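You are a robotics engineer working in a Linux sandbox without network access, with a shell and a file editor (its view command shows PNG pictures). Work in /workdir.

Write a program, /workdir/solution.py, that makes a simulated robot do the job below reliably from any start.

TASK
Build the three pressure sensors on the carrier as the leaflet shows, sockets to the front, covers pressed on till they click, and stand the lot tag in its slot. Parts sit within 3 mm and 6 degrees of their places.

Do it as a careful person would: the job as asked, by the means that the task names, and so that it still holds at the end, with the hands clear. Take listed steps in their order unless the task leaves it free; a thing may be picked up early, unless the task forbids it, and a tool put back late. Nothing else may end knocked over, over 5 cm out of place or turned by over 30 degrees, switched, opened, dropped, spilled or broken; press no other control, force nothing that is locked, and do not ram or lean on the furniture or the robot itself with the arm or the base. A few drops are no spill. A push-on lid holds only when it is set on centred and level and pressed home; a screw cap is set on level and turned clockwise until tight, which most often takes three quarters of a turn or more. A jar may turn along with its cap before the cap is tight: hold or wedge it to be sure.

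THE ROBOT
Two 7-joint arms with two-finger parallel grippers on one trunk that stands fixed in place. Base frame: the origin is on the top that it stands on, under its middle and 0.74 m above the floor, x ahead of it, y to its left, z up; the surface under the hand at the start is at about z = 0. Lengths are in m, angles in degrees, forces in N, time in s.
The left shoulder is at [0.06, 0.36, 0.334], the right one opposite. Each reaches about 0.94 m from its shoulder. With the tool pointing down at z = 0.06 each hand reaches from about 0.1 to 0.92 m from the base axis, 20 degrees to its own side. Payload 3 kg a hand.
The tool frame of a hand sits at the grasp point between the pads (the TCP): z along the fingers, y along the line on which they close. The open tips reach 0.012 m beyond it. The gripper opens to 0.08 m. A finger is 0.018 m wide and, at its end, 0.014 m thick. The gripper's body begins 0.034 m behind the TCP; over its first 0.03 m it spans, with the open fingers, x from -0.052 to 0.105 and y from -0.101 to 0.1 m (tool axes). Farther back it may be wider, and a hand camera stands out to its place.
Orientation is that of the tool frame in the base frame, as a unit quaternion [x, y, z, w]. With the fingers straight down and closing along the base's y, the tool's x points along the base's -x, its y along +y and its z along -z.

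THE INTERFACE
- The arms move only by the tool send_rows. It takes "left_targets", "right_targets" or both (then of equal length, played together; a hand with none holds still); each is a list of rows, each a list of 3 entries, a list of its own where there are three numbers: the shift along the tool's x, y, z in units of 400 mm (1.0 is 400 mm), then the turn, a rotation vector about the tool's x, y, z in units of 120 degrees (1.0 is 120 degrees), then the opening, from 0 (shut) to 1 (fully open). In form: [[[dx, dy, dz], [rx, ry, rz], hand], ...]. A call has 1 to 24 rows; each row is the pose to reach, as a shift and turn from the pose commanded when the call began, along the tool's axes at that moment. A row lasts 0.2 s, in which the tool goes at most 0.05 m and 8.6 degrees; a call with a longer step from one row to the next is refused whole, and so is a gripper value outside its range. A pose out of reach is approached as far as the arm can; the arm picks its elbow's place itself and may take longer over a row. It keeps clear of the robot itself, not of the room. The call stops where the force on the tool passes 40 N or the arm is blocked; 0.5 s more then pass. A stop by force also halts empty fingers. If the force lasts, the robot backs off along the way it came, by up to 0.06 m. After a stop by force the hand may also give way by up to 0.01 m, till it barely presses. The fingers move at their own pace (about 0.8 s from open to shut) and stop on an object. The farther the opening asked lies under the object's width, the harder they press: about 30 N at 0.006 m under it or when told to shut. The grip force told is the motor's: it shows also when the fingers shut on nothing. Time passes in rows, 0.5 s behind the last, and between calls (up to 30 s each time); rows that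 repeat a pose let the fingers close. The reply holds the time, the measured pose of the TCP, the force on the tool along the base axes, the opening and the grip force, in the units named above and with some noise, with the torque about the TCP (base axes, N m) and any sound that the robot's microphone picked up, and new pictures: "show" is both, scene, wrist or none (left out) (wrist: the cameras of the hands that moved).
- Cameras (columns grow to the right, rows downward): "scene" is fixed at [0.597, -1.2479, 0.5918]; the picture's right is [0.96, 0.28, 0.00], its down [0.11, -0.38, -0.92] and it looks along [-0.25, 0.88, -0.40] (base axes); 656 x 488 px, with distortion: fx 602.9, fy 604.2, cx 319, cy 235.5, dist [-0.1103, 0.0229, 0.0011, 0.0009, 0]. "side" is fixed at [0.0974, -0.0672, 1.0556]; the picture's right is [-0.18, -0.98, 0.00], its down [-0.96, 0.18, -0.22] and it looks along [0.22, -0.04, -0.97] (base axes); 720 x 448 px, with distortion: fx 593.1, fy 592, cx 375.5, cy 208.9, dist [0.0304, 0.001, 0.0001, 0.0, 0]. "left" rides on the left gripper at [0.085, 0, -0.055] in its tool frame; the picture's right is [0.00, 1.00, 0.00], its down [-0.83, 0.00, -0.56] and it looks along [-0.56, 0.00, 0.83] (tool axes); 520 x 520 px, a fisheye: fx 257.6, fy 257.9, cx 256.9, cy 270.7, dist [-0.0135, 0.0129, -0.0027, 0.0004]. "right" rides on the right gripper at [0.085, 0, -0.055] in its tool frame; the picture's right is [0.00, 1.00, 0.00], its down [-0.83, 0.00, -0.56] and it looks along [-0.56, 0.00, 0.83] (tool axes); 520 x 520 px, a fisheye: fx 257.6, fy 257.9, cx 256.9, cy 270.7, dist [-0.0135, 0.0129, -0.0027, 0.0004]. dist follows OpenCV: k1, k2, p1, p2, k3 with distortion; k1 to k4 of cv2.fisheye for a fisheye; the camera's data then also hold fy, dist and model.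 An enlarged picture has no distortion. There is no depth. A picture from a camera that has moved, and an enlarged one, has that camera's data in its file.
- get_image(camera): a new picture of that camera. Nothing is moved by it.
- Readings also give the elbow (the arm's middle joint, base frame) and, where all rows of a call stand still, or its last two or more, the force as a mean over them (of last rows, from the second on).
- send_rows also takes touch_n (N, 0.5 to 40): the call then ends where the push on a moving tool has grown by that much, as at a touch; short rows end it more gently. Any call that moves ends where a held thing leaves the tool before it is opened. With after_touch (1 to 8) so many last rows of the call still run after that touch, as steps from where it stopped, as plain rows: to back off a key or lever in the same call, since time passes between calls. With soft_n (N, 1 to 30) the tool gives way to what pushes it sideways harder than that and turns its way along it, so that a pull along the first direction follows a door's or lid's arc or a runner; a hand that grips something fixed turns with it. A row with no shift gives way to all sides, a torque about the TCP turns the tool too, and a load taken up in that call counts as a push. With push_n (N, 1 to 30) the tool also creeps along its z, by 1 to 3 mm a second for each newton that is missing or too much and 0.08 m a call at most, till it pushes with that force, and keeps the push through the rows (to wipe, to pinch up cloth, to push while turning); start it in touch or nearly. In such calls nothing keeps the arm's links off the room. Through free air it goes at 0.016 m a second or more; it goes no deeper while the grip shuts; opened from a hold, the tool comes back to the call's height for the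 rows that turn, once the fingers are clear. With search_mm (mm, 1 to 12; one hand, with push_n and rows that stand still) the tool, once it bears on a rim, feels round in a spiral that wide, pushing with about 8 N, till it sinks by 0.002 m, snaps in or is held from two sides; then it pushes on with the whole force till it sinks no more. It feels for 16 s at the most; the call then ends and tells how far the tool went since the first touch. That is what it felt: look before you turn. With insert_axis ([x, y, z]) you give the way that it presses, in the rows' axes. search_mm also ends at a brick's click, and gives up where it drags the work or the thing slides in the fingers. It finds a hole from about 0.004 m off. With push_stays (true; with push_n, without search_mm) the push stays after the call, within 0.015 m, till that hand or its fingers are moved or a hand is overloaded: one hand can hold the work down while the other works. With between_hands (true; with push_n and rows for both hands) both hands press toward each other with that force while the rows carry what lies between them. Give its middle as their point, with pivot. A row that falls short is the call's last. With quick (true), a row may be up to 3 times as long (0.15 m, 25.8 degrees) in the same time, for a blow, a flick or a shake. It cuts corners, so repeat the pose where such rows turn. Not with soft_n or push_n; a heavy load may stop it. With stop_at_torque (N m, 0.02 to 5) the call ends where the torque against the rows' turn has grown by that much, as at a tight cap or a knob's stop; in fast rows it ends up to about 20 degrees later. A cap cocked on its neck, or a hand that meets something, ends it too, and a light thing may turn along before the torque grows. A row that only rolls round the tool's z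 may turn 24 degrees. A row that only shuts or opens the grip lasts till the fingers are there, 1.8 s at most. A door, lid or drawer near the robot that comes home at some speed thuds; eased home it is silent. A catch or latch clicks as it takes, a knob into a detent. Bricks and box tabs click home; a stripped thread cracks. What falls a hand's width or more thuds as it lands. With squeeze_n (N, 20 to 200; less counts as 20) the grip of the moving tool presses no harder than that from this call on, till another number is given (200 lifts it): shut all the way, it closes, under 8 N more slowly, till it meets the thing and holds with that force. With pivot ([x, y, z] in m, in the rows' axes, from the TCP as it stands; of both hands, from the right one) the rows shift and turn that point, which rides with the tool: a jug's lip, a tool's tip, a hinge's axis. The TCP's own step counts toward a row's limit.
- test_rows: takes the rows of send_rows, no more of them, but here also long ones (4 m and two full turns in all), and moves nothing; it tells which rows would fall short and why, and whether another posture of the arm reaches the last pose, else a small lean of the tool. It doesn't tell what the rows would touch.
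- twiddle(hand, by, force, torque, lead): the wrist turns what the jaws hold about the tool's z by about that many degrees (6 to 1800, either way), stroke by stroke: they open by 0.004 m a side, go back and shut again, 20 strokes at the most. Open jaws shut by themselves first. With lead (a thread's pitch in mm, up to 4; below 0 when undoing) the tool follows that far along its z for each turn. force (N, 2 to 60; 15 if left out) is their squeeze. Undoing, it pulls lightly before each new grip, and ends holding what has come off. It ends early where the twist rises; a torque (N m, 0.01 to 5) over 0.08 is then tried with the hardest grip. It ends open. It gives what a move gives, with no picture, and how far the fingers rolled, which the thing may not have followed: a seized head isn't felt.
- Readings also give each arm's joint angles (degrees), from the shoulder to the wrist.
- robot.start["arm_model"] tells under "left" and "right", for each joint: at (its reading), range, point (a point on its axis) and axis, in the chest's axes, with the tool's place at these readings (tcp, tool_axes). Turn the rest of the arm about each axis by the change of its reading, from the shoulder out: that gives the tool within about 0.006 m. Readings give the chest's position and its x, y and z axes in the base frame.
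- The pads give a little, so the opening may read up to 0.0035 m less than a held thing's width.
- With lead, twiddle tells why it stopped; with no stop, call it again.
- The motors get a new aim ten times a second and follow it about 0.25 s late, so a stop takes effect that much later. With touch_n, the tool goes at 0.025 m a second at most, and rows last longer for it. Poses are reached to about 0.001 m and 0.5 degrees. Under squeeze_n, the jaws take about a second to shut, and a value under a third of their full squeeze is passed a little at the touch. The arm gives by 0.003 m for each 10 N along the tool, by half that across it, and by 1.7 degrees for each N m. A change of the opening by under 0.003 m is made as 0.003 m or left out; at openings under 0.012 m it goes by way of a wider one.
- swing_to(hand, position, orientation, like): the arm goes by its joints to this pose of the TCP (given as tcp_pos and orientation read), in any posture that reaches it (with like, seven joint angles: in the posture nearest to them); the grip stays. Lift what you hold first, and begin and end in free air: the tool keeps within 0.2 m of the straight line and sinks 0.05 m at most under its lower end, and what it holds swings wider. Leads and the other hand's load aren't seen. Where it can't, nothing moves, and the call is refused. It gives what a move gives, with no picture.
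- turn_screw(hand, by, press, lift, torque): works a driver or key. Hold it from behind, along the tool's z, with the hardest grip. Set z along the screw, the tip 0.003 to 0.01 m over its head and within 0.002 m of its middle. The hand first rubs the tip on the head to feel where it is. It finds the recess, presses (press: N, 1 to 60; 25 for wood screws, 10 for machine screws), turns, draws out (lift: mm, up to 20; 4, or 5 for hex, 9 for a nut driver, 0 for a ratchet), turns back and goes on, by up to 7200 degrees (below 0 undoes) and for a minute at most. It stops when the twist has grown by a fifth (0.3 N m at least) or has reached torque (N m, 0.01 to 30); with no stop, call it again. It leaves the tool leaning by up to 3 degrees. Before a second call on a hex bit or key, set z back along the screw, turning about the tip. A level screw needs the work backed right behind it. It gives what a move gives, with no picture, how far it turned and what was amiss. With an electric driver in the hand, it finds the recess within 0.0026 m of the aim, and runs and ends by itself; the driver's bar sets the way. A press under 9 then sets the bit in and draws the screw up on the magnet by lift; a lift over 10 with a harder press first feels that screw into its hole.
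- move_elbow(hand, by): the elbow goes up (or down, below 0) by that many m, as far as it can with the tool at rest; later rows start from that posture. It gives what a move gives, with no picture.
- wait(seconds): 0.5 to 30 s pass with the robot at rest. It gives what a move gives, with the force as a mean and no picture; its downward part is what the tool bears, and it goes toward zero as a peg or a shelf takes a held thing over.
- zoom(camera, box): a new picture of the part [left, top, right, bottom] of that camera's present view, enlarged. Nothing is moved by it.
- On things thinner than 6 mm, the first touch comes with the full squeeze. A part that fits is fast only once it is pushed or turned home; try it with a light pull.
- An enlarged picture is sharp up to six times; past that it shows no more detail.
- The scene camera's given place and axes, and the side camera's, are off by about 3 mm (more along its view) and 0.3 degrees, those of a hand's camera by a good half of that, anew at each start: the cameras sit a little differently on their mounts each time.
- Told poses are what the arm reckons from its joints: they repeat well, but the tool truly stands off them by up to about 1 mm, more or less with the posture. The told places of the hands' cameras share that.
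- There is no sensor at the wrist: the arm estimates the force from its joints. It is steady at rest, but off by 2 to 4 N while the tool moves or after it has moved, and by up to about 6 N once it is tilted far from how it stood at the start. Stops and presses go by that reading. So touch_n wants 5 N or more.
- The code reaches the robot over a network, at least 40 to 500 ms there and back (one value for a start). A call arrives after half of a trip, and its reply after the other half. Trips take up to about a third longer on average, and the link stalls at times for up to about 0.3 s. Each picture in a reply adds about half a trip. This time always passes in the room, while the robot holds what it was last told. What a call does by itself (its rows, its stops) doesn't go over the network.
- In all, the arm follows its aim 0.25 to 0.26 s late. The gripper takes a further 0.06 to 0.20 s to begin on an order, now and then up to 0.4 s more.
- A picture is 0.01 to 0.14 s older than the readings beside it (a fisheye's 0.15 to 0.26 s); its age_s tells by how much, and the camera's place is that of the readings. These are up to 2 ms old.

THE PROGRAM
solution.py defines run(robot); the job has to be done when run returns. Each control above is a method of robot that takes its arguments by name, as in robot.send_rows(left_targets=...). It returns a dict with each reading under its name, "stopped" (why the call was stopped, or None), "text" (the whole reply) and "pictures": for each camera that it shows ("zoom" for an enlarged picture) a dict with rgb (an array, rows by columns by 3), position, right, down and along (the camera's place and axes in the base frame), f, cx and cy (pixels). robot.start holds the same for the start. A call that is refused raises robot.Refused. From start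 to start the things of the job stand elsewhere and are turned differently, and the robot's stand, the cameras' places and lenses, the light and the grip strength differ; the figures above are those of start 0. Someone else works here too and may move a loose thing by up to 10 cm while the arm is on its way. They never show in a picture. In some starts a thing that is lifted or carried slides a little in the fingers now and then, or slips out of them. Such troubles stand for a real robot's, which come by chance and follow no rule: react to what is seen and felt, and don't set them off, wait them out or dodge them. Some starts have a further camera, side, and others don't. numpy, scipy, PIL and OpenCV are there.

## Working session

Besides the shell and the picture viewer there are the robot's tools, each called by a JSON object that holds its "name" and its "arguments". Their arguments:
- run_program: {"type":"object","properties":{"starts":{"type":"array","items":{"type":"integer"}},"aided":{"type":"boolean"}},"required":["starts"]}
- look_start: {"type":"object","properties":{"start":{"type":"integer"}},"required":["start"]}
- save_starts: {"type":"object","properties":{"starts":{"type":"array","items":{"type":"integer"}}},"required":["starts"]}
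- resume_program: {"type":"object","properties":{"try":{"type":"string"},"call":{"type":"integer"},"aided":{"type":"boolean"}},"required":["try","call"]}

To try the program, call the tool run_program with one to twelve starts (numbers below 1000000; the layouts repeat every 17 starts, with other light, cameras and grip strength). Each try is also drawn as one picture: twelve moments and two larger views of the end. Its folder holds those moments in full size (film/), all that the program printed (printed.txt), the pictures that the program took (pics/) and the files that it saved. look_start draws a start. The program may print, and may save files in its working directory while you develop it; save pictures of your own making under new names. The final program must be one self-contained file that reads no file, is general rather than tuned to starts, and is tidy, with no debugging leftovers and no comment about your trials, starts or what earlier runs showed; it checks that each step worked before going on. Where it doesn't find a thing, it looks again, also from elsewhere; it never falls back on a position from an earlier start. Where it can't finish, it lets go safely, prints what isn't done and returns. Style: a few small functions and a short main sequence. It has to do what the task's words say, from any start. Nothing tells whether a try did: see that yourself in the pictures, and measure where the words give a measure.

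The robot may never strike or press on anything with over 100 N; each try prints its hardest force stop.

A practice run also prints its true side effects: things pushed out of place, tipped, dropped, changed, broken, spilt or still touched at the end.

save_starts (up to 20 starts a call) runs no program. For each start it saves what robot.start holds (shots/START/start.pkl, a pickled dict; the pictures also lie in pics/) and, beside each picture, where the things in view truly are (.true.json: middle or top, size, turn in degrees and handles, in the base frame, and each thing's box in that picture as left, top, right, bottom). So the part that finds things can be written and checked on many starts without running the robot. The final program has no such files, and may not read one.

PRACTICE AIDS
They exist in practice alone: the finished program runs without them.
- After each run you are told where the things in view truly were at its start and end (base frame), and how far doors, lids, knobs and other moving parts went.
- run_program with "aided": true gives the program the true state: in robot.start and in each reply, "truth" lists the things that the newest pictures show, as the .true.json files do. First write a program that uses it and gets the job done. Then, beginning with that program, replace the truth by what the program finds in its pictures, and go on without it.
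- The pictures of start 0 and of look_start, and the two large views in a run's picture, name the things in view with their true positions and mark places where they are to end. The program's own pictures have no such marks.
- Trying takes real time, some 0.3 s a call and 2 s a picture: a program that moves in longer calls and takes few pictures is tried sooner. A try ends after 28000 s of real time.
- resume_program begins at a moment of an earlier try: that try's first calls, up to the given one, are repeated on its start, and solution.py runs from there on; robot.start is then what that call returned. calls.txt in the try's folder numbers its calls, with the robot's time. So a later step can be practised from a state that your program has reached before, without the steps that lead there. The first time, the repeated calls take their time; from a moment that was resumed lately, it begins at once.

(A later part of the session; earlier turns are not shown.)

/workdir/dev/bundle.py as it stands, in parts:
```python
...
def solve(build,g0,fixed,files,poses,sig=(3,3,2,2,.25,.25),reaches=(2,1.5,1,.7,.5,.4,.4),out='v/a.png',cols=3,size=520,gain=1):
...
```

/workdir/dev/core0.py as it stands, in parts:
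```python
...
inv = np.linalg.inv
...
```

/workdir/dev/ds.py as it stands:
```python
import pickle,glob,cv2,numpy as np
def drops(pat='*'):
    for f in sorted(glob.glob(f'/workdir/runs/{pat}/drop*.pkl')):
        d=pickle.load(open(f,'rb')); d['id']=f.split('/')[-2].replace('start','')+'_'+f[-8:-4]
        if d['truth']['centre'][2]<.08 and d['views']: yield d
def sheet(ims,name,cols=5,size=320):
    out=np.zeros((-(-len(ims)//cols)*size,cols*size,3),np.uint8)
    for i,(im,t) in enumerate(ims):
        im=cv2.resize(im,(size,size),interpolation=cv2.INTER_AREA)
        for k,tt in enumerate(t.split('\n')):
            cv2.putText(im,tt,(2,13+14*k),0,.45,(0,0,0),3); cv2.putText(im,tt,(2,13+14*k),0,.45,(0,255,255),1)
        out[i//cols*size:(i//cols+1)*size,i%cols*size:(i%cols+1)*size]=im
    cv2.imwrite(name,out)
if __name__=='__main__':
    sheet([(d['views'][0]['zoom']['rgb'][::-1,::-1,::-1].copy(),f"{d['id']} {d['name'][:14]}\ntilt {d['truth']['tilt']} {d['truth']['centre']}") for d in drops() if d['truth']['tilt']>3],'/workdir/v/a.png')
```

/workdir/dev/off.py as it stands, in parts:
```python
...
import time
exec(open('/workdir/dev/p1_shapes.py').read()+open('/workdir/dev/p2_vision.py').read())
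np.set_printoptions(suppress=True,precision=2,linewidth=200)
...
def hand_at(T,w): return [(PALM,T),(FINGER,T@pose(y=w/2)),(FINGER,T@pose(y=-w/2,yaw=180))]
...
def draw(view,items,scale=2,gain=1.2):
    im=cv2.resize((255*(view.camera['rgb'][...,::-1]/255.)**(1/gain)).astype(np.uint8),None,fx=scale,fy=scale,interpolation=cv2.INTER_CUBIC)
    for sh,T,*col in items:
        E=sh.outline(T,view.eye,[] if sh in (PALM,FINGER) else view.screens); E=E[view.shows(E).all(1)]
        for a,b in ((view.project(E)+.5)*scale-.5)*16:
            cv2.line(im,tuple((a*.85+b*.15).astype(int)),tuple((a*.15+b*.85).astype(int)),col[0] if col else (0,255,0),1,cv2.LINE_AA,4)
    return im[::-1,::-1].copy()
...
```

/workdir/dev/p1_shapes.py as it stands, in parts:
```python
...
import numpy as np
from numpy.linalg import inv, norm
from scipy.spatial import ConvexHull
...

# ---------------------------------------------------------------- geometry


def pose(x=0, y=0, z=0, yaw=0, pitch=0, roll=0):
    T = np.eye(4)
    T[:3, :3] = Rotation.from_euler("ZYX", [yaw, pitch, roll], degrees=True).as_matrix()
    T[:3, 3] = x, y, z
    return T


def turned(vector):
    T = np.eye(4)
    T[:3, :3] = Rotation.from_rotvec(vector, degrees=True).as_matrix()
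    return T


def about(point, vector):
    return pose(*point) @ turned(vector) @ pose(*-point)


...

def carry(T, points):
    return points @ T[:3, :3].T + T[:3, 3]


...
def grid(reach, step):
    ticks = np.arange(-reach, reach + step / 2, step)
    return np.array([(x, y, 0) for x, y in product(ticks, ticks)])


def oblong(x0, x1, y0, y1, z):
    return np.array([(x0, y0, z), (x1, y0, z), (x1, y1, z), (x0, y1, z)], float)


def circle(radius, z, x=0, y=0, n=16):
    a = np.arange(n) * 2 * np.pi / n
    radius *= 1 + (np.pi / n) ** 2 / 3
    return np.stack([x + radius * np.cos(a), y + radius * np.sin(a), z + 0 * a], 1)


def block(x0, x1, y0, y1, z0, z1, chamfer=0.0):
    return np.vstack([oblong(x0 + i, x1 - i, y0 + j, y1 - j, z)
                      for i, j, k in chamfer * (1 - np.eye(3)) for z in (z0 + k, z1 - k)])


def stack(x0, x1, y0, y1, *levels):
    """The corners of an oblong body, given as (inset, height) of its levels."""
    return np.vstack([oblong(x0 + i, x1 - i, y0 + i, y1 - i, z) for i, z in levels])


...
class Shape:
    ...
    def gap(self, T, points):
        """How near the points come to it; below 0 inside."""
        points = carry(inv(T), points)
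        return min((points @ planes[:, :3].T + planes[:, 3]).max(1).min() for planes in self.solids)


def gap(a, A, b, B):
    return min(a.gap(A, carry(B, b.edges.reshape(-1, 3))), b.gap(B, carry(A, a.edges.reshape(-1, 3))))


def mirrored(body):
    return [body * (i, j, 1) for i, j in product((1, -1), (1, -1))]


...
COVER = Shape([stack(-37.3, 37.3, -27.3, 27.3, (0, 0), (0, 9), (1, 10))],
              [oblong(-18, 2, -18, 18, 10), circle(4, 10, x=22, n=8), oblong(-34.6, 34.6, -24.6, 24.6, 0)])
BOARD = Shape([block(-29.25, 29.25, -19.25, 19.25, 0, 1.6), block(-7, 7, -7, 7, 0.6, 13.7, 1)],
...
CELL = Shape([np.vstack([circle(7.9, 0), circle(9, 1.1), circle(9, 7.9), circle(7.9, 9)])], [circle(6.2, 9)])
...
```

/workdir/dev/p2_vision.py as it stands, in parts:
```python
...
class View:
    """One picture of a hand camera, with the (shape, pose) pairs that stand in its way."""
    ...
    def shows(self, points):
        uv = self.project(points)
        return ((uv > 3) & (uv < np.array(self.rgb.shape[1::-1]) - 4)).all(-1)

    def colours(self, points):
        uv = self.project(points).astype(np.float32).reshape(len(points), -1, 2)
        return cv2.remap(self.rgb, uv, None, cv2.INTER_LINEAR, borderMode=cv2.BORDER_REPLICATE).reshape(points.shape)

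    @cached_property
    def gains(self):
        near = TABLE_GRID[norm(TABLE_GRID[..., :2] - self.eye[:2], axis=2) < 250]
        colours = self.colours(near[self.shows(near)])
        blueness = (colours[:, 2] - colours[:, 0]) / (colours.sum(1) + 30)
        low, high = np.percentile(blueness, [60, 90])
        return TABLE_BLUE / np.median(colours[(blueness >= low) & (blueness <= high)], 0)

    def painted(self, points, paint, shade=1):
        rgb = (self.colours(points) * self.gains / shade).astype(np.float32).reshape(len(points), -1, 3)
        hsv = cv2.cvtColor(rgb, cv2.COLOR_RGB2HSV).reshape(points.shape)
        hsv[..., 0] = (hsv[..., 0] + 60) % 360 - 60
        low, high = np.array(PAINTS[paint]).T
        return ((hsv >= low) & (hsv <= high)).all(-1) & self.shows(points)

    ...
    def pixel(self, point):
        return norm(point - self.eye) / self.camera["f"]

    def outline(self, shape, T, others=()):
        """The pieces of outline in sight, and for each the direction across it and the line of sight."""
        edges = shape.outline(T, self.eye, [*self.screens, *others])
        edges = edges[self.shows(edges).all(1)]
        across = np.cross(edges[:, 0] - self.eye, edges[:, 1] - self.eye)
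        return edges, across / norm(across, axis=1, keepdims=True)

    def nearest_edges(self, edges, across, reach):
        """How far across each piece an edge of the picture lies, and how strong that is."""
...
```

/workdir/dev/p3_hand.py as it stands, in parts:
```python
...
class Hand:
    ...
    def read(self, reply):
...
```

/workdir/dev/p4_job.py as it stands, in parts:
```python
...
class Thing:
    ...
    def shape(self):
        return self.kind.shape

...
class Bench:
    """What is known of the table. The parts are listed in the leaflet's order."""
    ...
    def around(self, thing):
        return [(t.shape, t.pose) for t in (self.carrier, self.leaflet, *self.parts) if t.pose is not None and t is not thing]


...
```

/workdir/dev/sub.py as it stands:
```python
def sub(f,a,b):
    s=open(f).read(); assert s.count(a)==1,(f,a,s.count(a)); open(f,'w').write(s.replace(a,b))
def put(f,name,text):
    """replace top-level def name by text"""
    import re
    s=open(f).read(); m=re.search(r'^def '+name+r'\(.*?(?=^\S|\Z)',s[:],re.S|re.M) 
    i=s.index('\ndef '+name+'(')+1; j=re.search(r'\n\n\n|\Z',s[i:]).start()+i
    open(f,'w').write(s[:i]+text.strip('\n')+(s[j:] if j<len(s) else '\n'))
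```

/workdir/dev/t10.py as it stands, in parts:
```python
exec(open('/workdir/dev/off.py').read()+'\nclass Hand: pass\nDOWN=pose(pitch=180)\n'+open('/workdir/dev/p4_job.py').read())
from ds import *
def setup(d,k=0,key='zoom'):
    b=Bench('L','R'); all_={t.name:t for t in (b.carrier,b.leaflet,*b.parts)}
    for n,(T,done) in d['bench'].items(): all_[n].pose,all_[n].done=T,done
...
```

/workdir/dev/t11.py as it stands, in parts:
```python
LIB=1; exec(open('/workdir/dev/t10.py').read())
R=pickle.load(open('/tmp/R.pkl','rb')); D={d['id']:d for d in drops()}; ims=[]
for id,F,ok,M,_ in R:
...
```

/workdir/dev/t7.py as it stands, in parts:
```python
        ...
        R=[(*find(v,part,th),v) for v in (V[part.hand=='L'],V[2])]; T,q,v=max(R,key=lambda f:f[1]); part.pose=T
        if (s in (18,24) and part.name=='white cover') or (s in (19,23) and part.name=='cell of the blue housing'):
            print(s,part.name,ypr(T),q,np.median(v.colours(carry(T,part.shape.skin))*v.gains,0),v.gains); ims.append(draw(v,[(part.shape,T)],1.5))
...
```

View /workdir/v/a.png

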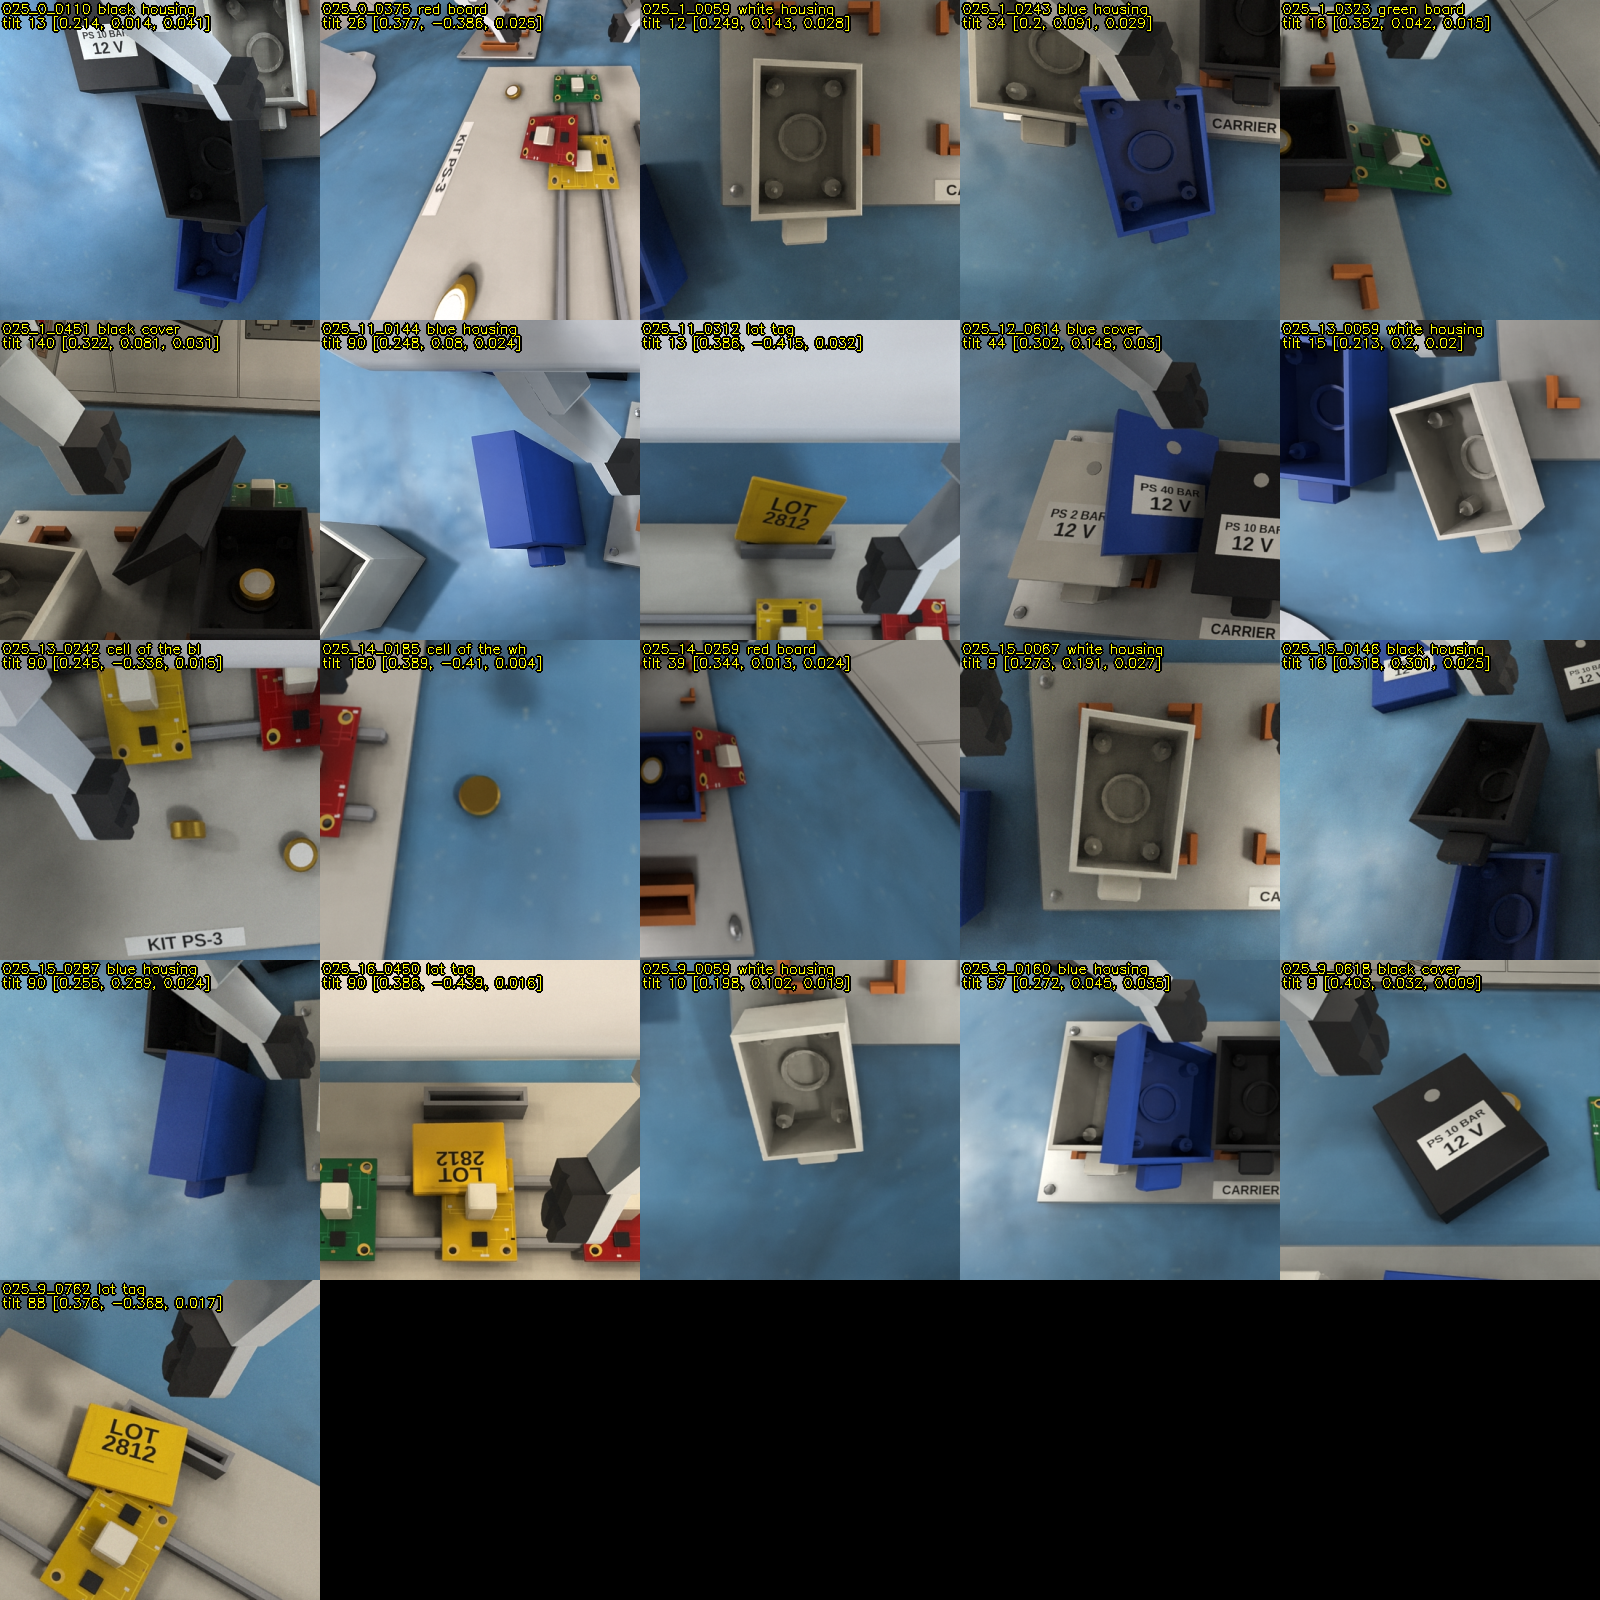

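```bash
cd /workdir/dev; cp p2_vision.py old/p2_v3.py; python3 - <<'E'
from sub import *
f='p2_vision.py'
put(f,'fit','''
def fit(views, shape, T, slack, others=(), reach=2.5, axes=np.eye(3)):
    """The pose near T that lays the outline on the pictures' edges, and the share of it that then lies on one.

    slack is how far it may shift along and turn about the axes.
    """
    finest, moved = max(0.45, *(1.2 * view.pixel(carry(T, shape.middle)) for view in views)), np.zeros(6)
    for reach in np.geomspace(max(reach, finest), finest, 5).tolist() + [finest]:
        seen = [view.outline(shape, T, others) for view in views]
        seen = [(*outline, *view.nearest_edges(*outline, reach)) for view, outline in zip(views, seen) if len(outline[0]) > 5]
        if not seen:
            return T, 0.0
        edges, across, off, strength = map(np.concatenate, zip(*seen))
        middle = carry(T, shape.middle)
        J = np.hstack([across @ axes, np.radians(np.cross(edges.mean(1) - middle, across)) @ axes])
        prior, step = np.diag(1 / np.square(slack)), np.zeros(6)
        for spread in (1, 0.6, 0.4, 0.4):
            weight = strength / (strength + 0.15) / ((off - J @ step) ** 2 + (spread * reach) ** 2)
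            step = np.linalg.solve(J.T * weight @ J + prior, J.T * weight @ off - prior @ moved)
        T = pose(*axes @ step[:3]) @ about(middle, axes @ step[3:]) @ T
        moved += step
    return T, np.mean(np.exp(-((off - J @ step) / finest * 1.5) ** 2) * np.minimum(1, strength / 0.1))
''')
put(f,'hunt','''
def best(findings):
    return max(findings, key=lambda finding: finding[1], default=(np.eye(4), 0.0))


def hunt(view, shape, poses, shifts, step, slack, others=(), axes=np.eye(3)):
    """Tries each of the poses at each of the shifts, and fits the best few."""
    trials = []
    for T in poses:
        edges, across = view.outline(shape, T)
        if len(edges) > 5:
            score = view.contrast(edges.mean(1) + shifts[:, None], across * max(0.7 * step, view.pixel(T[:3, 3]))).mean(1)
            trials.append((pose(*shifts[score.argmax()]) @ T, score.max()))
    return best(fit([view], shape, T, slack, others, 1.2 * step, axes) for T, _ in ranked(trials)[:4])


def ranked(findings):
    return sorted(findings, key=lambda finding: -finding[1])


def guesses(view, wide, shape, paint, shade, spot, reach):
    """Poses of any attitude near the spot in which the shape would look like the picture, the likeliest first."""
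    step, spins = 2 if shape is CELL else 3, np.radians(np.arange(0, 360, 10))
    frame = pose(*spot) @ aligned(UP, view.eye - spot)
    n, m = int(52 / step), int(reach / step)
    plane = carry(frame, grid((n + m) * step, step)).reshape(2 * (n + m) + 1, -1, 3)
    sides = circle(0.7 * step, 0, n=24)[:12] @ frame[:3, :3].T
    lit = wide(plane)
    maps = np.array([view.contrast(plane, side) * lit - BASE for side in sides], np.float32)
    windows = sliding_window_view(maps, (2 * m + 1, 2 * m + 1), (1, 2))
    trials = []
    for k in np.arange(0.5, NATT):
        T = frame @ pose(pitch=np.degrees(np.arccos(1 - 2 * k / NATT))) @ pose(yaw=137.5 * k) @ pose(*-shape.middle)
        eye = carry(inv(frame), view.eye)
        edges = carry(inv(frame), shape.outline(T, view.eye))
        ends = (edges[..., 0] + 1j * edges[..., 1]) / (1 - edges[..., 2] / eye[2]) * np.exp(1j * spins)[:, None, None]
        middles, along = ends.mean(2) / step + n * (1 + 1j), ends[..., 1] - ends[..., 0]
        index = np.rint([(np.angle(along * 1j) * 12 / np.pi + 0.5) % 12 - 0.5, middles.real.clip(0, 2 * n), middles.imag.clip(0, 2 * n)]).astype(int)
        score = np.einsum("seij,e->sij", windows[index[0] % 12, index[1], index[2]], abs(along[0]).astype(np.float32))
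        for s in np.argsort(-score.max((1, 2)))[:KEEP]:
            i, j = np.unravel_index(score[s].argmax(), score.shape[1:])
            turn = aligned(spot - view.eye, plane[n + i, n + j] - view.eye)
            trials.append((pose(*view.eye) @ turn @ pose(*-view.eye) @ frame @ pose(yaw=np.degrees(spins[s])) @ inv(frame) @ T, score[s, i, j]))
    return ranked(trials)
''')
sub(f,'''    @cached_property
    def gains''','''    def contrast(self, points, side):
        """From 0 to 1: how much the picture differs on the two sides of the points."""
        a, b = self.colours(points + side), self.colours(points - side)
        change = norm(a - b, axis=-1) / ((a + b).mean(-1) / 2 + 25)
        return change / (change + 0.4)

    @cached_property
    def gains''')
f='p1_shapes.py'
sub(f,'''def carry(T''','''def aligned(a, b):
    """The least turn that takes the direction a to b."""
    axis = np.cross(a, b)
    return turned(axis / (norm(axis) + 1e-9) * np.degrees(np.arctan2(norm(axis), a @ b)))


def tilt(T):
    return np.degrees(np.arccos(T[2, 2].clip(-1, 1)))


def carry(T''')
sub(f,'''from numpy.linalg''','''from numpy.lib.stride_tricks import sliding_window_view
from numpy.linalg''')
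sub(f,'''# ---------------------------------------------------------------- geometry

''','''# ---------------------------------------------------------------- geometry

UP = np.array([0, 0, 1.0])

''')
E
cat > t12.py <<'E'
exec(open('/workdir/dev/off.py').read()+'\nclass Hand: pass\nDOWN=pose(pitch=180)\n'+open('/workdir/dev/p4_job.py').read())
from ds import *
def setup(d):
    b=Bench('L','R'); all_={t.name:t for t in (b.carrier,b.leaflet,*b.parts)}
    for n,(T,done) in d['bench'].items(): all_[n].pose,all_[n].done=T,done
    V=[{k:View(r[k],r['tool'][:3,:3]@r['err'],hand_at(r['tool'],r['width'])) for k in('wide','zoom')} for r in d['views']]
    return b,all_[d['name']],V
def centre(sh,T): return carry(T,(sh.corners.min(0)+sh.corners.max(0))/2)
def good(d,p,T,a=8,l=5): return abs(tilt(T)-d['truth']['tilt'])<a and norm(centre(p.shape,T)-np.array(d['truth']['centre'])*1000)<l
BASE,KEEP,NATT=.2,1,150
def coarse(d,b,p,V):
    rng=np.random.default_rng(int(d['id'][-4:])); c=np.array(d['truth']['centre'])*1000
    v=V[-1]; spot=c+np.r_[rng.uniform(-15,15,2),0]; s=spot-v['zoom'].eye; spot=spot+s*(8+p.shape.middle[2]-spot[2])/s[2]
    lit=lambda P:LO+(1-LO)*cv2.dilate(v['wide'].painted(P,p.paint,p.kind.shade).astype(np.float32),np.ones((3,3)))
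    return guesses(v['zoom'],lit,p.shape,p.paint,1,spot,36)
def case(a):
    global BASE,KEEP,NATT,LO
    d,BASE,KEEP,NATT,LO,n=a; b,p,V=setup(d); t0=time.time()
    G=coarse(d,b,p,V); t1=time.time()-t0
    F=[fit([V[-1]['zoom']],p.shape,T,(10,10,10,15,15,15),(),4) for T,_ in G[:n]]
    F=[fit([v['zoom'] for v in V],p.shape,T,(10,10,10,15,15,15),b.around(p),5) for T,_ in F]
    return d['id'],F,[good(d,p,T) for T,q in F],t1,time.time()-t0
if 'LIB' not in globals():
    from multiprocessing import Pool; cv2.setNumThreads(1)
    D=[d for d in drops() if d['truth']['tilt']>3]; print([len(d['views']) for d in D])
    for cfg in eval(sys.argv[1]):
        with Pool(2) as P: R=P.map(case,[(d,*cfg) for d in D])
        print(cfg,'t',np.mean([r[3:] for r in R],0),' '.join((str(r[2].index(True)) if any(r[2]) else '-') for r in R),flush=True)
    pickle.dump(R,open('/tmp/R.pkl','wb'))
E
OMP_NUM_THREADS=1 python3 t12.py "[(.2,1,150,.3,50)]"
```

```text
[2, 2, 2, 2, 2, 2, 2, 2, 2, 2, 2, 2, 2, 2, 2, 2, 2, 2, 2, 2, 2]
(0.2, 1, 150, 0.3, 50) t [0.25 3.96] 0 0 0 0 0 0 0 14 0 0 1 - 0 0 0 9 0 0 0 0 0
```

```bash
cd /workdir/dev; sed -i "s/D=\[d for d in drops() if d\['truth'\]\['tilt'\]>3\]; print(.*$/D=sorted(drops(),key=lambda d:-d['truth']['tilt'])/" t12.py; OMP_NUM_THREADS=1 python3 t12.py "[(.2,1,150,.3,30),(.3,1,200,.5,30),(.15,2,200,.3,30)]"; python3 -c "
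from ds import *
print(' '.join(d['name'].split()[0 if d['name'][0]=='c' else -1][:2]+str(d['truth']['tilt']) for d in sorted(drops(),key=lambda d:-d['truth']['tilt'])))"
```

```text
(0.2, 1, 150, 0.3, 30) t [0.24 2.37] - 0 0 1 9 0 0 0 0 0 0 0 0 0 0 0 14 0 0 0 0 0 4 0 0 - 3 0 0 0 0 0 0 - 0 0 0 0 10 1 3 0 0 20 0 1 1 0 0 0 0 - - - - 11 0 0 4 0 0 17
(0.3, 1, 200, 0.5, 30) t [0.31 2.43] - 17 1 0 9 1 0 0 0 0 0 0 0 0 0 0 4 0 0 0 0 0 0 1 0 3 3 0 0 0 0 0 0 7 0 0 0 0 10 0 1 0 0 1 0 0 1 0 0 0 0 - - - - 5 0 0 1 0 0 26
(0.15, 2, 200, 0.3, 30) t [0.37 2.58] - 25 1 0 6 0 0 0 1 0 0 0 0 0 0 0 5 0 0 0 0 0 0 3 0 - 5 0 0 0 0 0 0 - 0 0 0 0 25 0 2 0 0 26 0 0 2 0 0 0 0 - - - - 3 0 0 1 0 0 -
ce180 co140 ho90 ce90 ho90 ta90 ta88 ho57 co44 bo39 ho34 bo26 bo16 ho16 ho15 ho13 ta13 ho12 ho10 ho9 co9 ho0 ce0 ta0 ho0 ce0 ta0 ho0 bo0 co0 ho0 ho0 ce0 ce0 ce0 bo0 bo0 bo0 co0 co0 ta0 ho0 ho0 ce0 bo0 co0 ta0 ho0 ho0 ho0 ce0 bo0 co0 co0 ta0 ta0 ho0 ce0 ce0 bo0 bo0 co0
```

```bash
cd /workdir/dev; cat > t13.py <<'E'
LIB=1; exec(open('/workdir/dev/t12.py').read())
R=pickle.load(open('/tmp/R.pkl','rb')); D={d['id']:d for d in drops()}; ims=[]
for id,F,ok,*_ in R:
    if any(ok[:15]): continue
    d=D[id]; b,p,V=setup(d); c=np.array(d['truth']['centre'])*1000
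    j=int(np.argmax([q for T,q in F])); T,q=F[j]
    print(id,p.name[:12],d['truth']['tilt'],c,len(V),f"tilt {tilt(T):.0f} err {(centre(p.shape,T)-c).round()} q {q:.2f}")
    ims+=[(draw(v['zoom'],[(p.shape,T)],1,1.4),f"{id}") for v in (V*2)[:2]]
sheet(ims,'/workdir/v/a.png',6,250)
E
rm -f ../v/a.png; python3 t13.py
```

```text
025_14_0185 cell of the  180 [ 389. -410.    4.] 2 tilt 58 err [ 2.  2. -6.] q 0.42
025_1_0451 black cover 140 [322.  81.  31.] 2 tilt 171 err [-37. -36. -24.] q 0.61
025_1_0275 cell of the  0 [ 389. -436.    4.] 2 tilt 110 err [ 0. -1.  3.] q 0.41
025_12_0241 cell of the  0 [ 378. -416.    4.] 2 tilt 103 err [ 1.  0. -1.] q 0.43
025_12_0509 white cover 0 [345. 498.   5.] 2 tilt 0 err [ 1. -1.  1.] q 0.82
025_13_0188 cell of the  0 [ 357. -435.    4.] 2 tilt 2 err [-0. -1.  2.] q 0.80
025_14_0280 yellow board 0 [ 405. -262.   64.] 1 tilt 59 err [ 84. -28. -52.] q 0.76
025_14_0559 white cover 0 [515. 440.   5.] 2 tilt 110 err [-27.   7.  -8.] q 0.15
025_14_0700 blue cover 0 [361. 460.   5.] 2 tilt 11 err [1. 0. 6.] q 0.79
025_14_0842 lot tag 0 [ 472. -266.   27.] 1 tilt 132 err [-5. 11. -4.] q 0.89
025_9_0552 white cover 0 [400. 248.   5.] 2 tilt 171 err [ 2. -0. -1.] q 0.30
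```

View /workdir/v/a.png

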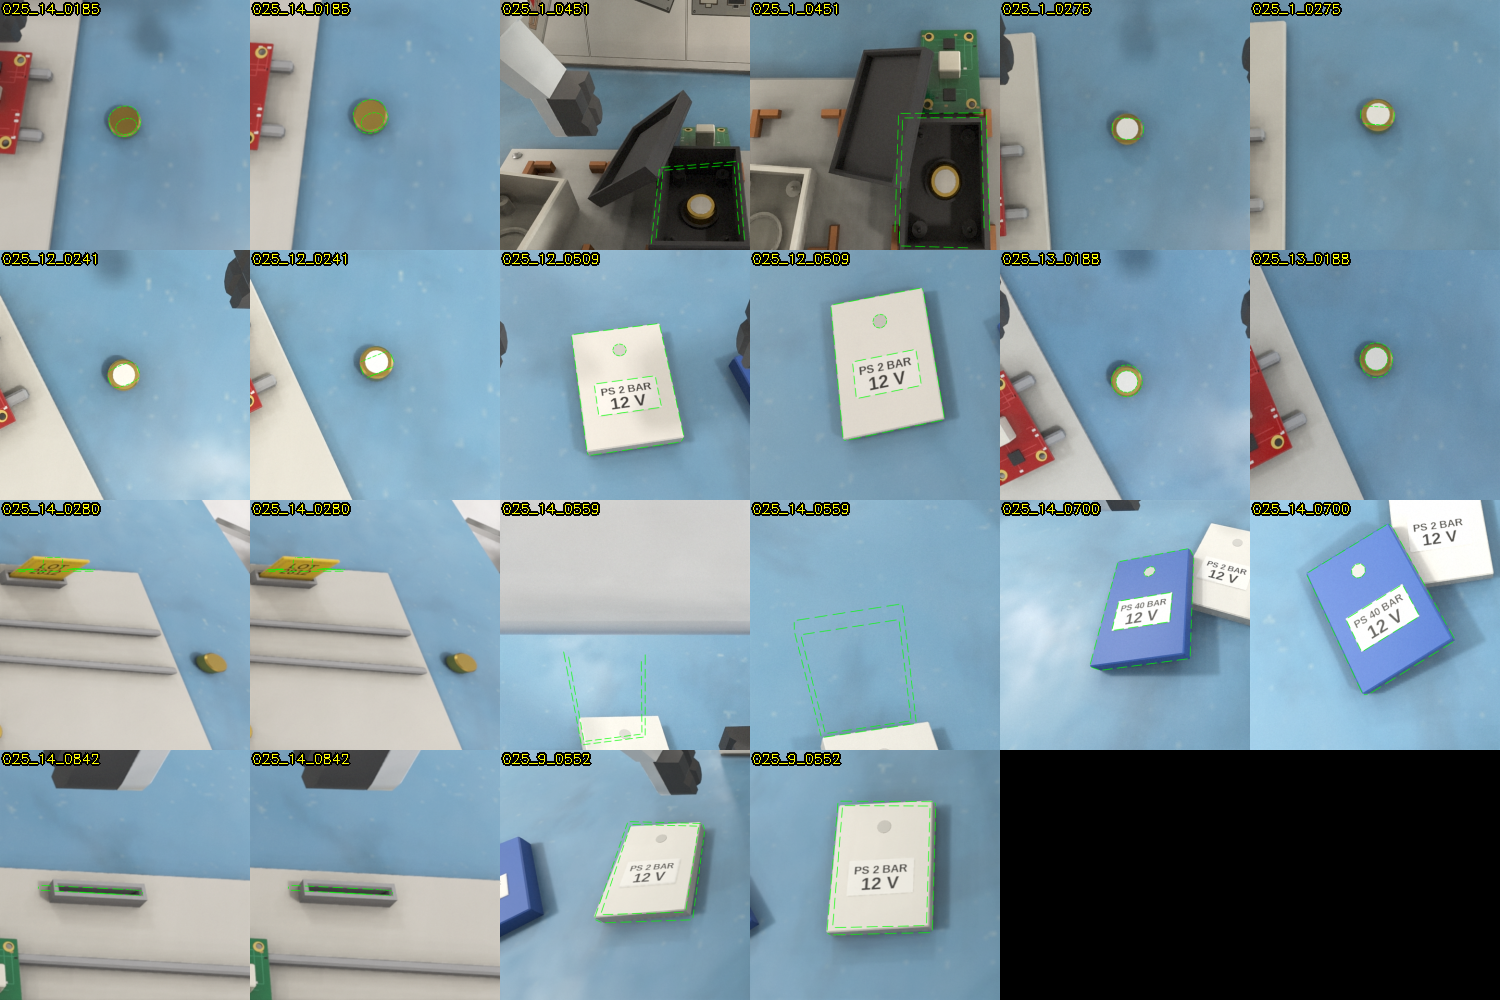

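```bash
cd /workdir/dev; python3 - <<'E'
from sub import *
f='p2_vision.py'
put(f,'guesses','''
def guesses(view, shape, spot, painted, reach=36, attitudes=200):
    """Poses of any attitude near the spot in which the shape would look like the picture, the likeliest first."""
    step, spins = 2 if shape is CELL else 3, np.arange(0, 360, 10)
    frame, distance = pose(*spot) @ aligned(UP, view.eye - spot), norm(view.eye - spot)
    n, m = int(52 / step), int(reach / step)
    plane = carry(frame, grid((n + m) * step, step)).reshape(2 * (n + m) + 1, -1, 3)
    weight = 0.5 + 0.5 * cv2.dilate(painted(plane).astype(np.float32), np.ones((3, 3)))
    maps = [view.contrast(plane, frame[:3, :3] @ side) * weight - 0.25 for side in circle(0.7 * step, 0, n=24)]
    windows = sliding_window_view(np.float32(maps), (2 * m + 1, 2 * m + 1), (1, 2))
    trials = []
    for k in np.arange(0.5, attitudes):
        T = pose(pitch=np.degrees(np.arccos(1 - 2 * k / attitudes))) @ pose(yaw=137.5 * k) @ pose(*-shape.middle)
        edges = shape.outline(T, distance * UP)
        ends = edges @ (1, 1j, 0) / (1 - edges[..., 2] / distance) * np.exp(1j * np.radians(spins))[:, None, None]
        middles, along = ends.mean(2) / step + n + n * 1j, ends[..., 1] - ends[..., 0]
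        index = np.rint([np.angle(along * 1j) * 12 / np.pi, middles.real, middles.imag]).astype(int)
        score = np.einsum("seij,e->sij", windows[tuple(index)], np.float32(abs(along[0])))
        s, i, j = np.unravel_index(score.argmax(), score.shape)
        shift = about(view.eye, rotation(spot - view.eye, plane[n + i, n + j] - view.eye))
        trials.append((shift @ frame @ pose(yaw=spins[s]) @ T, score.max()))
    return [T for T, _ in ranked(trials)]
'''.replace('aligned(UP, view.eye - spot)','turned(rotation(UP, view.eye - spot))'))
f='p1_shapes.py'
put(f,'aligned','''
def rotation(a, b):
    """The rotation vector that takes the direction a to b."""
    axis = np.cross(a, b)
    return axis / (norm(axis) + 1e-9) * np.degrees(np.arctan2(norm(axis), a @ b))
''')
sub(f,'''oblong(-34.6, 34.6, -24.6, 24.6, 0)])''','''oblong(-34.6, 34.6, -24.6, 24.6, 0)],
              [stack(-37.3, 37.3, -27.3, 27.3, (0, 5.6), (0, 9), (1, 10))]
              + mirrored(block(-37.3, 37.3, 24.6, 27.3, 0, 9))[:2] + mirrored(block(34.6, 37.3, -27.3, 27.3, 0, 9))[::2])''')
E
cat > t12.py <<'E'
exec(open('/workdir/dev/off.py').read()+'\nclass Hand: pass\nDOWN=pose(pitch=180)\n'+open('/workdir/dev/p4_job.py').read())
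from ds import *
STALE=('025_14_0280','025_14_0559','025_14_0842','025_14_0700')
def setup(d):
    b=Bench('L','R'); all_={t.name:t for t in (b.carrier,b.leaflet,*b.parts)}
    for n,(T,done) in d['bench'].items(): all_[n].pose,all_[n].done=T,done
    V=[{k:View(r[k],r['tool'][:3,:3]@r['err'],hand_at(r['tool'],r['width'])) for k in('wide','zoom')} for r in d['views']]
    return b,all_[d['name']],V
def centre(sh,T): return carry(T,(sh.corners.min(0)+sh.corners.max(0))/2)
def good(d,p,T,a=8,l=5): return abs(tilt(T)-d['truth']['tilt'])<a and norm(centre(p.shape,T)-np.array(d['truth']['centre'])*1000)<l
def face_up(T):
    k=abs(T[2,:3]).argmax()
    return k,np.sign(T[2,k])
def at_rest(shape,T):
    k,s=face_up(T); up=s*T[:3,k]
    if shape is CELL and k<2: up=UP-T[2,2]*T[:3,2]
    return about(carry(T,shape.middle),rotation(up,UP))@T
FREE=(10,10,10,15,15,15)
def hypotheses(wide,zooms,part,spot,bench):
    sh=part.shape; G=guesses(zooms[0],sh,spot,lambda P:wide.painted(P,part.paint,part.kind.shade))
    G=[T for k,T in enumerate(G) if k<10 or sum(face_up(U)==face_up(T) for U in G[:k])<3]
    G+=[T@pose(*sh.middle)@pose(yaw=180)@pose(*-sh.middle) for T in G[:3]]
    out=[]
    for T in G:
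        for rest,U,slack in ((0,T,FREE),(1,at_rest(sh,T),(10,10,10,.1,.1,15))):
            U,q=fit(zooms[:1],sh,U,slack,(),4)
            U,q=fit(zooms,sh,U,slack,bench.around(part),5)
            n=[len(v.outline(sh,U,bench.around(part))[0]) for v in zooms]
            L=sum(norm(np.cross(e[:,0]-v.eye,e[:,1]-v.eye),axis=1).sum()/norm(U[:3,3]-v.eye) for v in zooms for e in [v.outline(sh,U,bench.around(part))[0]])
            out.append(dict(T=U,q=q,rest=rest,n=n,L=L,paint=wide.painted(carry(U,sh.skin),part.paint,part.kind.shade).mean(),low=carry(U,sh.corners)[:,2].min(),gap=min(gap(sh,U,*o) for o in bench.around(part))))
    return out
def case(a):
    d,name=a; b,p,V=setup(d); t0=time.time(); true=p
    if name:
        p=[t for t in b.parts if t.name==name][0]
    rng=np.random.default_rng(int(d['id'][-4:])); c=np.array(d['truth']['centre'])*1000
    v=V[-1]; spot=c+np.r_[rng.uniform(-15,15,2),0]; s=spot-v['zoom'].eye; spot=spot+s*(8+p.shape.middle[2]-spot[2])/s[2]
    if name: true.pose=None
    H=hypotheses(v['wide'],[v['zoom'] for v in V[::-1]],p,spot,b)
    for h in H: h['ok']=good(d,p,h['T']) if not name else p.pose is not None and norm(centre(p.shape,h['T'])-centre(p.shape,p.pose))<8
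    return d['id'],p.name,H,time.time()-t0
if 'LIB' not in globals():
    from multiprocessing import Pool; cv2.setNumThreads(1)
    D=sorted([d for d in drops() if d['id'] not in STALE],key=lambda d:-d['truth']['tilt'])
    with Pool(2) as P: R=P.map(case,[(d,None) for d in D],1)
    print(np.mean([r[3] for r in R]),' '.join(str(sum(h['ok'] for h in r[2])) for r in R))
    twin=lambda n:{'housing':n.replace('housing','cover'),'cover':n.replace('cover','housing'),'board':'lot tag','tag':'yellow board'}[n.split()[-1]] if n[:4]!='cell' else 'lot tag'
    with Pool(2) as P: N=P.map(case,[(d,twin(d['name'])) for d in D]+[(d,['cell of the blue housing','white cover','black housing'][k%3]) for k,d in enumerate(D) if d['name'][:4]!='cell' and d['name']!=['','white cover','black housing'][k%3]],1)
    pickle.dump((R,N),open('/tmp/R.pkl','wb'))
E
time OMP_NUM_THREADS=1 python3 t12.py
```

```text
5.42726351063827 1 0 13 27 7 18 23 7 5 14 8 12 13 8 9 6 2 8 8 9 15 14 19 10 16 10 4 17 27 14 13 16 28 16 28 31 24 30 6 21 6 15 17 14 26 8 9 14 15 17 26 4 14 27 13 25 26 6
real	6m50.533s
user	13m25.632s
sys	0m1.921s
```

```bash
cd /workdir/dev; cat > t13.py <<'E'
LIB=1; exec(open('/workdir/dev/t12.py').read())
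R,N=pickle.load(open('/tmp/R.pkl','rb')); D={d['id']:d for d in drops()}; B={p.name:p for p in Bench(0,0).parts}
def merit(p,h):
    sh=p.shape; ref=4*(sh.size.sum()-sh.size.min())
    m=h['L']/ref*(h['q']-.3)*min(1,h['paint']/p.kind.painted)*(1.1 if h['rest'] else 1)
    return m*(h['low']>-2.5)*(h['gap']>-2.5)
def s(h): return f"t{tilt(h['T']):.0f} q{h['q']:.2f} L{h['L']:.0f} p{h['paint']:.2f} lo{h['low']:.0f} g{h['gap']:.0f}"
for id,name,H,_ in R:
    p=B[name]; a=max([h for h in H if h['ok']],key=lambda h:merit(p,h),default=None); b=max([h for h in H if not h['ok']],key=lambda h:merit(p,h))
    if not a or merit(p,a)<.45 or merit(p,b)>.85*merit(p,a): print(id,name[:11],D[id]['truth']['tilt'],'OK',a and f"{merit(p,a):.2f} {s(a)}",' BAD',f"{merit(p,b):.2f} {s(b)}",(centre(p.shape,b['T'])-np.array(D[id]['truth']['centre'])*1000).round())
print('neg')
for id,name,H,_ in N:
    p=B[name]; b=max([h for h in H if not h['ok']],key=lambda h:merit(p,h))
    if merit(p,b)>.15: print(id,name[:11],'at',D[id]['name'][:11],f"{merit(p,b):.2f} {s(b)}")
E
python3 t13.py
```

```text
025_14_0185 cell of the 180 OK 0.00 t180 q0.66 L121 p0.84 lo-5 g46  BAD 0.05 t0 q0.33 L191 p0.59 lo8 g47 [-0.  1.  9.]
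025_1_0451 black cover 140 OK None  BAD 0.01 t0 q0.31 L303 p0.75 lo9 g-1 [-33. -45. -17.]
025_13_0242 cell of the 90 OK 0.34 t90 q0.68 L119 p0.95 lo3 g26  BAD 0.30 t95 q0.67 L116 p1.00 lo-2 g27 [-2.  0. -7.]
025_15_0287 blue housin 90 OK 0.46 t90 q0.66 L534 p1.00 lo1 g25  BAD 0.39 t90 q0.62 L520 p1.00 lo1 g25 [13. -4.  1.]
025_16_0450 lot tag 90 OK 0.40 t90 q0.66 L369 p1.00 lo16 g-1  BAD 0.31 t134 q0.60 L384 p1.00 lo12 g-1 [-5. -1. 11.]
025_1_0243 blue housin 34 OK 1.22 t34 q0.90 L940 p0.99 lo0 g2  BAD 1.08 t34 q0.86 L899 p0.99 lo0 g2 [13. -0.  3.]
025_15_0146 black housi 16 OK 1.20 t16 q0.87 L977 p0.98 lo0 g0  BAD 1.04 t16 q0.79 L990 p0.97 lo0 g3 [13. -2. -4.]
025_0_0110 black housi 13 OK 1.35 t13 q0.97 L940 p0.99 lo21 g-0  BAD 1.16 t13 q0.90 L899 p0.99 lo21 g0 [14. -3.  4.]
025_11_0312 lot tag 13 OK 0.25 t13 q0.57 L346 p1.00 lo5 g39  BAD 0.29 t167 q0.56 L406 p1.00 lo6 g39 [ 1. -2. -0.]
025_1_0059 white housi 12 OK 1.04 t12 q0.91 L1000 p0.51 lo8 g-0  BAD 0.89 t12 q0.82 L1010 p0.51 lo8 g-0 [13. -1. -1.]
025_9_0059 white housi 10 OK 1.25 t10 q0.89 L994 p0.85 lo-0 g-1  BAD 1.10 t10 q0.82 L982 p0.93 lo-0 g-1 [15.  2.  2.]
025_15_0067 white housi 9 OK 0.73 t9 q0.80 L1002 p0.44 lo8 g0  BAD 0.62 t9 q0.72 L1008 p0.44 lo8 g0 [13. -2. -0.]
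025_0_0067 white housi 0 OK 0.74 t0 q0.80 L968 p0.41 lo9 g0  BAD 0.69 t0 q0.73 L1003 p0.43 lo9 g0 [15. -1.  1.]
025_0_0499 lot tag 0 OK 0.31 t3 q0.66 L322 p0.98 lo9 g35  BAD 0.43 t178 q0.69 L400 p0.95 lo9 g35 [-0. -1.  3.]
025_1_0200 black housi 0 OK 1.24 t0 q0.91 L856 p0.95 lo-1 g28  BAD 1.10 t0 q0.84 L856 p0.96 lo-1 g29 [11.  6. -1.]
025_1_0275 cell of the 0 OK 0.16 t5 q0.57 L189 p0.19 lo1 g60  BAD 0.12 t8 q0.52 L188 p0.17 lo1 g59 [ 0. -1.  2.]
025_1_0476 lot tag 0 OK 0.31 t3 q0.64 L333 p1.00 lo6 g37  BAD 0.36 t180 q0.59 L416 p1.00 lo6 g37 [ 1. -1.  0.]
025_12_0058 white housi 0 OK 1.50 t0 q0.93 L998 p0.86 lo-0 g46  BAD 1.27 t0 q0.85 L978 p0.92 lo-0 g41 [15.  0. -0.]
025_12_0101 black housi 0 OK 1.50 t0 q0.92 L1017 p0.91 lo0 g8  BAD 1.33 t0 q0.85 L1026 p0.97 lo0 g8 [15.  0.  0.]
025_12_0640 lot tag 0 OK 0.41 t0 q0.76 L302 p0.94 lo-1 g16  BAD 0.45 t180 q0.69 L388 p0.92 lo-1 g15 [ 1.  0. -1.]
025_13_0188 cell of the 0 OK 0.02 t4 q0.79 L190 p0.01 lo1 g49  BAD 0.00 t94 q0.38 L118 p0.03 lo-1 g47 [-1. -1.  4.]
025_13_0469 lot tag 0 OK 0.40 t1 q0.77 L308 p0.99 lo4 g42  BAD 0.43 t180 q0.68 L384 p1.00 lo5 g42 [ 1. -1. -1.]
025_14_0101 black housi 0 OK 1.36 t0 q0.94 L900 p0.95 lo-0 g8  BAD 1.17 t0 q0.88 L854 p0.95 lo-0 g8 [15.  2. -0.]
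025_14_0133 blue housin 0 OK 1.03 t0 q0.74 L991 p1.00 lo-1 g8  BAD 0.89 t0 q0.68 L1003 p1.00 lo-1 g8 [15.  3. -1.]
025_15_0318 lot tag 0 OK 0.32 t1 q0.66 L333 p1.00 lo5 g36  BAD 0.44 t180 q0.66 L413 p0.92 lo4 g37 [ 2. -0. -2.]
025_9_0270 cell of the 0 OK 0.42 t1 q0.68 L187 p0.34 lo4 g26  BAD 0.33 t9 q0.67 L188 p0.28 lo3 g26 [0. 1. 4.]
neg
025_16_0450 yellow boar at lot tag 0.21 t148 q0.54 L343 p1.00 lo5 g20
025_0_0375 lot tag at red board 0.23 t32 q0.58 L311 p0.58 lo21 g1
025_13_0059 white cover at white housi 0.20 t180 q0.44 L987 p0.58 lo15 g7
025_0_0110 black cover at black housi 0.17 t166 q0.40 L854 p1.00 lo25 g-2
025_9_0059 white cover at white housi 0.24 t180 q0.43 L981 p0.75 lo9 g0
025_0_0327 lot tag at cell of the 0.38 t90 q0.59 L432 p0.90 lo19 g-1
025_1_0200 black cover at black housi 0.47 t180 q0.57 L824 p0.98 lo-1 g26
025_12_0101 black cover at black housi 0.36 t180 q0.47 L984 p1.00 lo11 g6
025_12_0406 lot tag at green board 0.19 t90 q0.55 L310 p0.33 lo10 g0
025_12_0463 lot tag at yellow boar 0.28 t90 q0.51 L439 p0.71 lo3 g16
025_12_0640 yellow boar at lot tag 0.21 t98 q0.50 L404 p0.48 lo7 g20
025_13_0098 black cover at black housi 0.25 t180 q0.42 L978 p1.00 lo-2 g55
025_13_0141 blue cover at blue housin 0.19 t180 q0.40 L926 p1.00 lo-0 g20
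025_13_0264 lot tag at green board 0.20 t71 q0.47 L439 p0.38 lo1 g-1
025_14_0101 black cover at black housi 0.33 t180 q0.49 L842 p1.00 lo2 g9
025_9_0332 lot tag at red board 0.15 t58 q0.47 L355 p0.36 lo14 g2
025_9_0762 cell of the at lot tag 0.16 t100 q0.47 L140 p1.00 lo15 g12
025_13_0059 black housi at white housi 0.42 t15 q0.93 L969 p0.20 lo-0 g1
025_1_0059 black housi at white housi 0.98 t12 q0.91 L1000 p0.49 lo8 g-0
025_12_0406 cell of the at green board 0.24 t79 q0.53 L147 p0.40 lo8 g2
025_14_0058 black housi at white housi 0.24 t0 q0.87 L998 p0.12 lo0 g26
025_15_0318 cell of the at lot tag 0.17 t78 q0.45 L169 p0.96 lo8 g33
025_9_0332 white cover at red board 0.33 t94 q0.56 L647 p0.90 lo1 g35
```

```bash
cd /workdir/dev; cat > t14.py <<'E'
exec(open('/workdir/dev/t13.py').read().split('for id,name')[0])
ims=[]
for id,name,H,_ in R:
    if id[4:] not in sys.argv[1:]: continue
    b,p,V=setup(D[id])
    for ok in (1,0):
        h=max([h for h in H if h['ok']==ok],key=lambda h:h['L']*(h['q']-.3),default=None)
        if h: ims+=[(draw(v['zoom'],[(p.shape,h['T'])],2,1.2)[260:780,260:780],f"{id} {ok}") for v in V]
sheet(ims,'/workdir/v/a.png',4,330)
E
rm -f ../v/a.png; python3 t14.py 13_0469 11_0312 1_0275
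```

```text
(no output)
```

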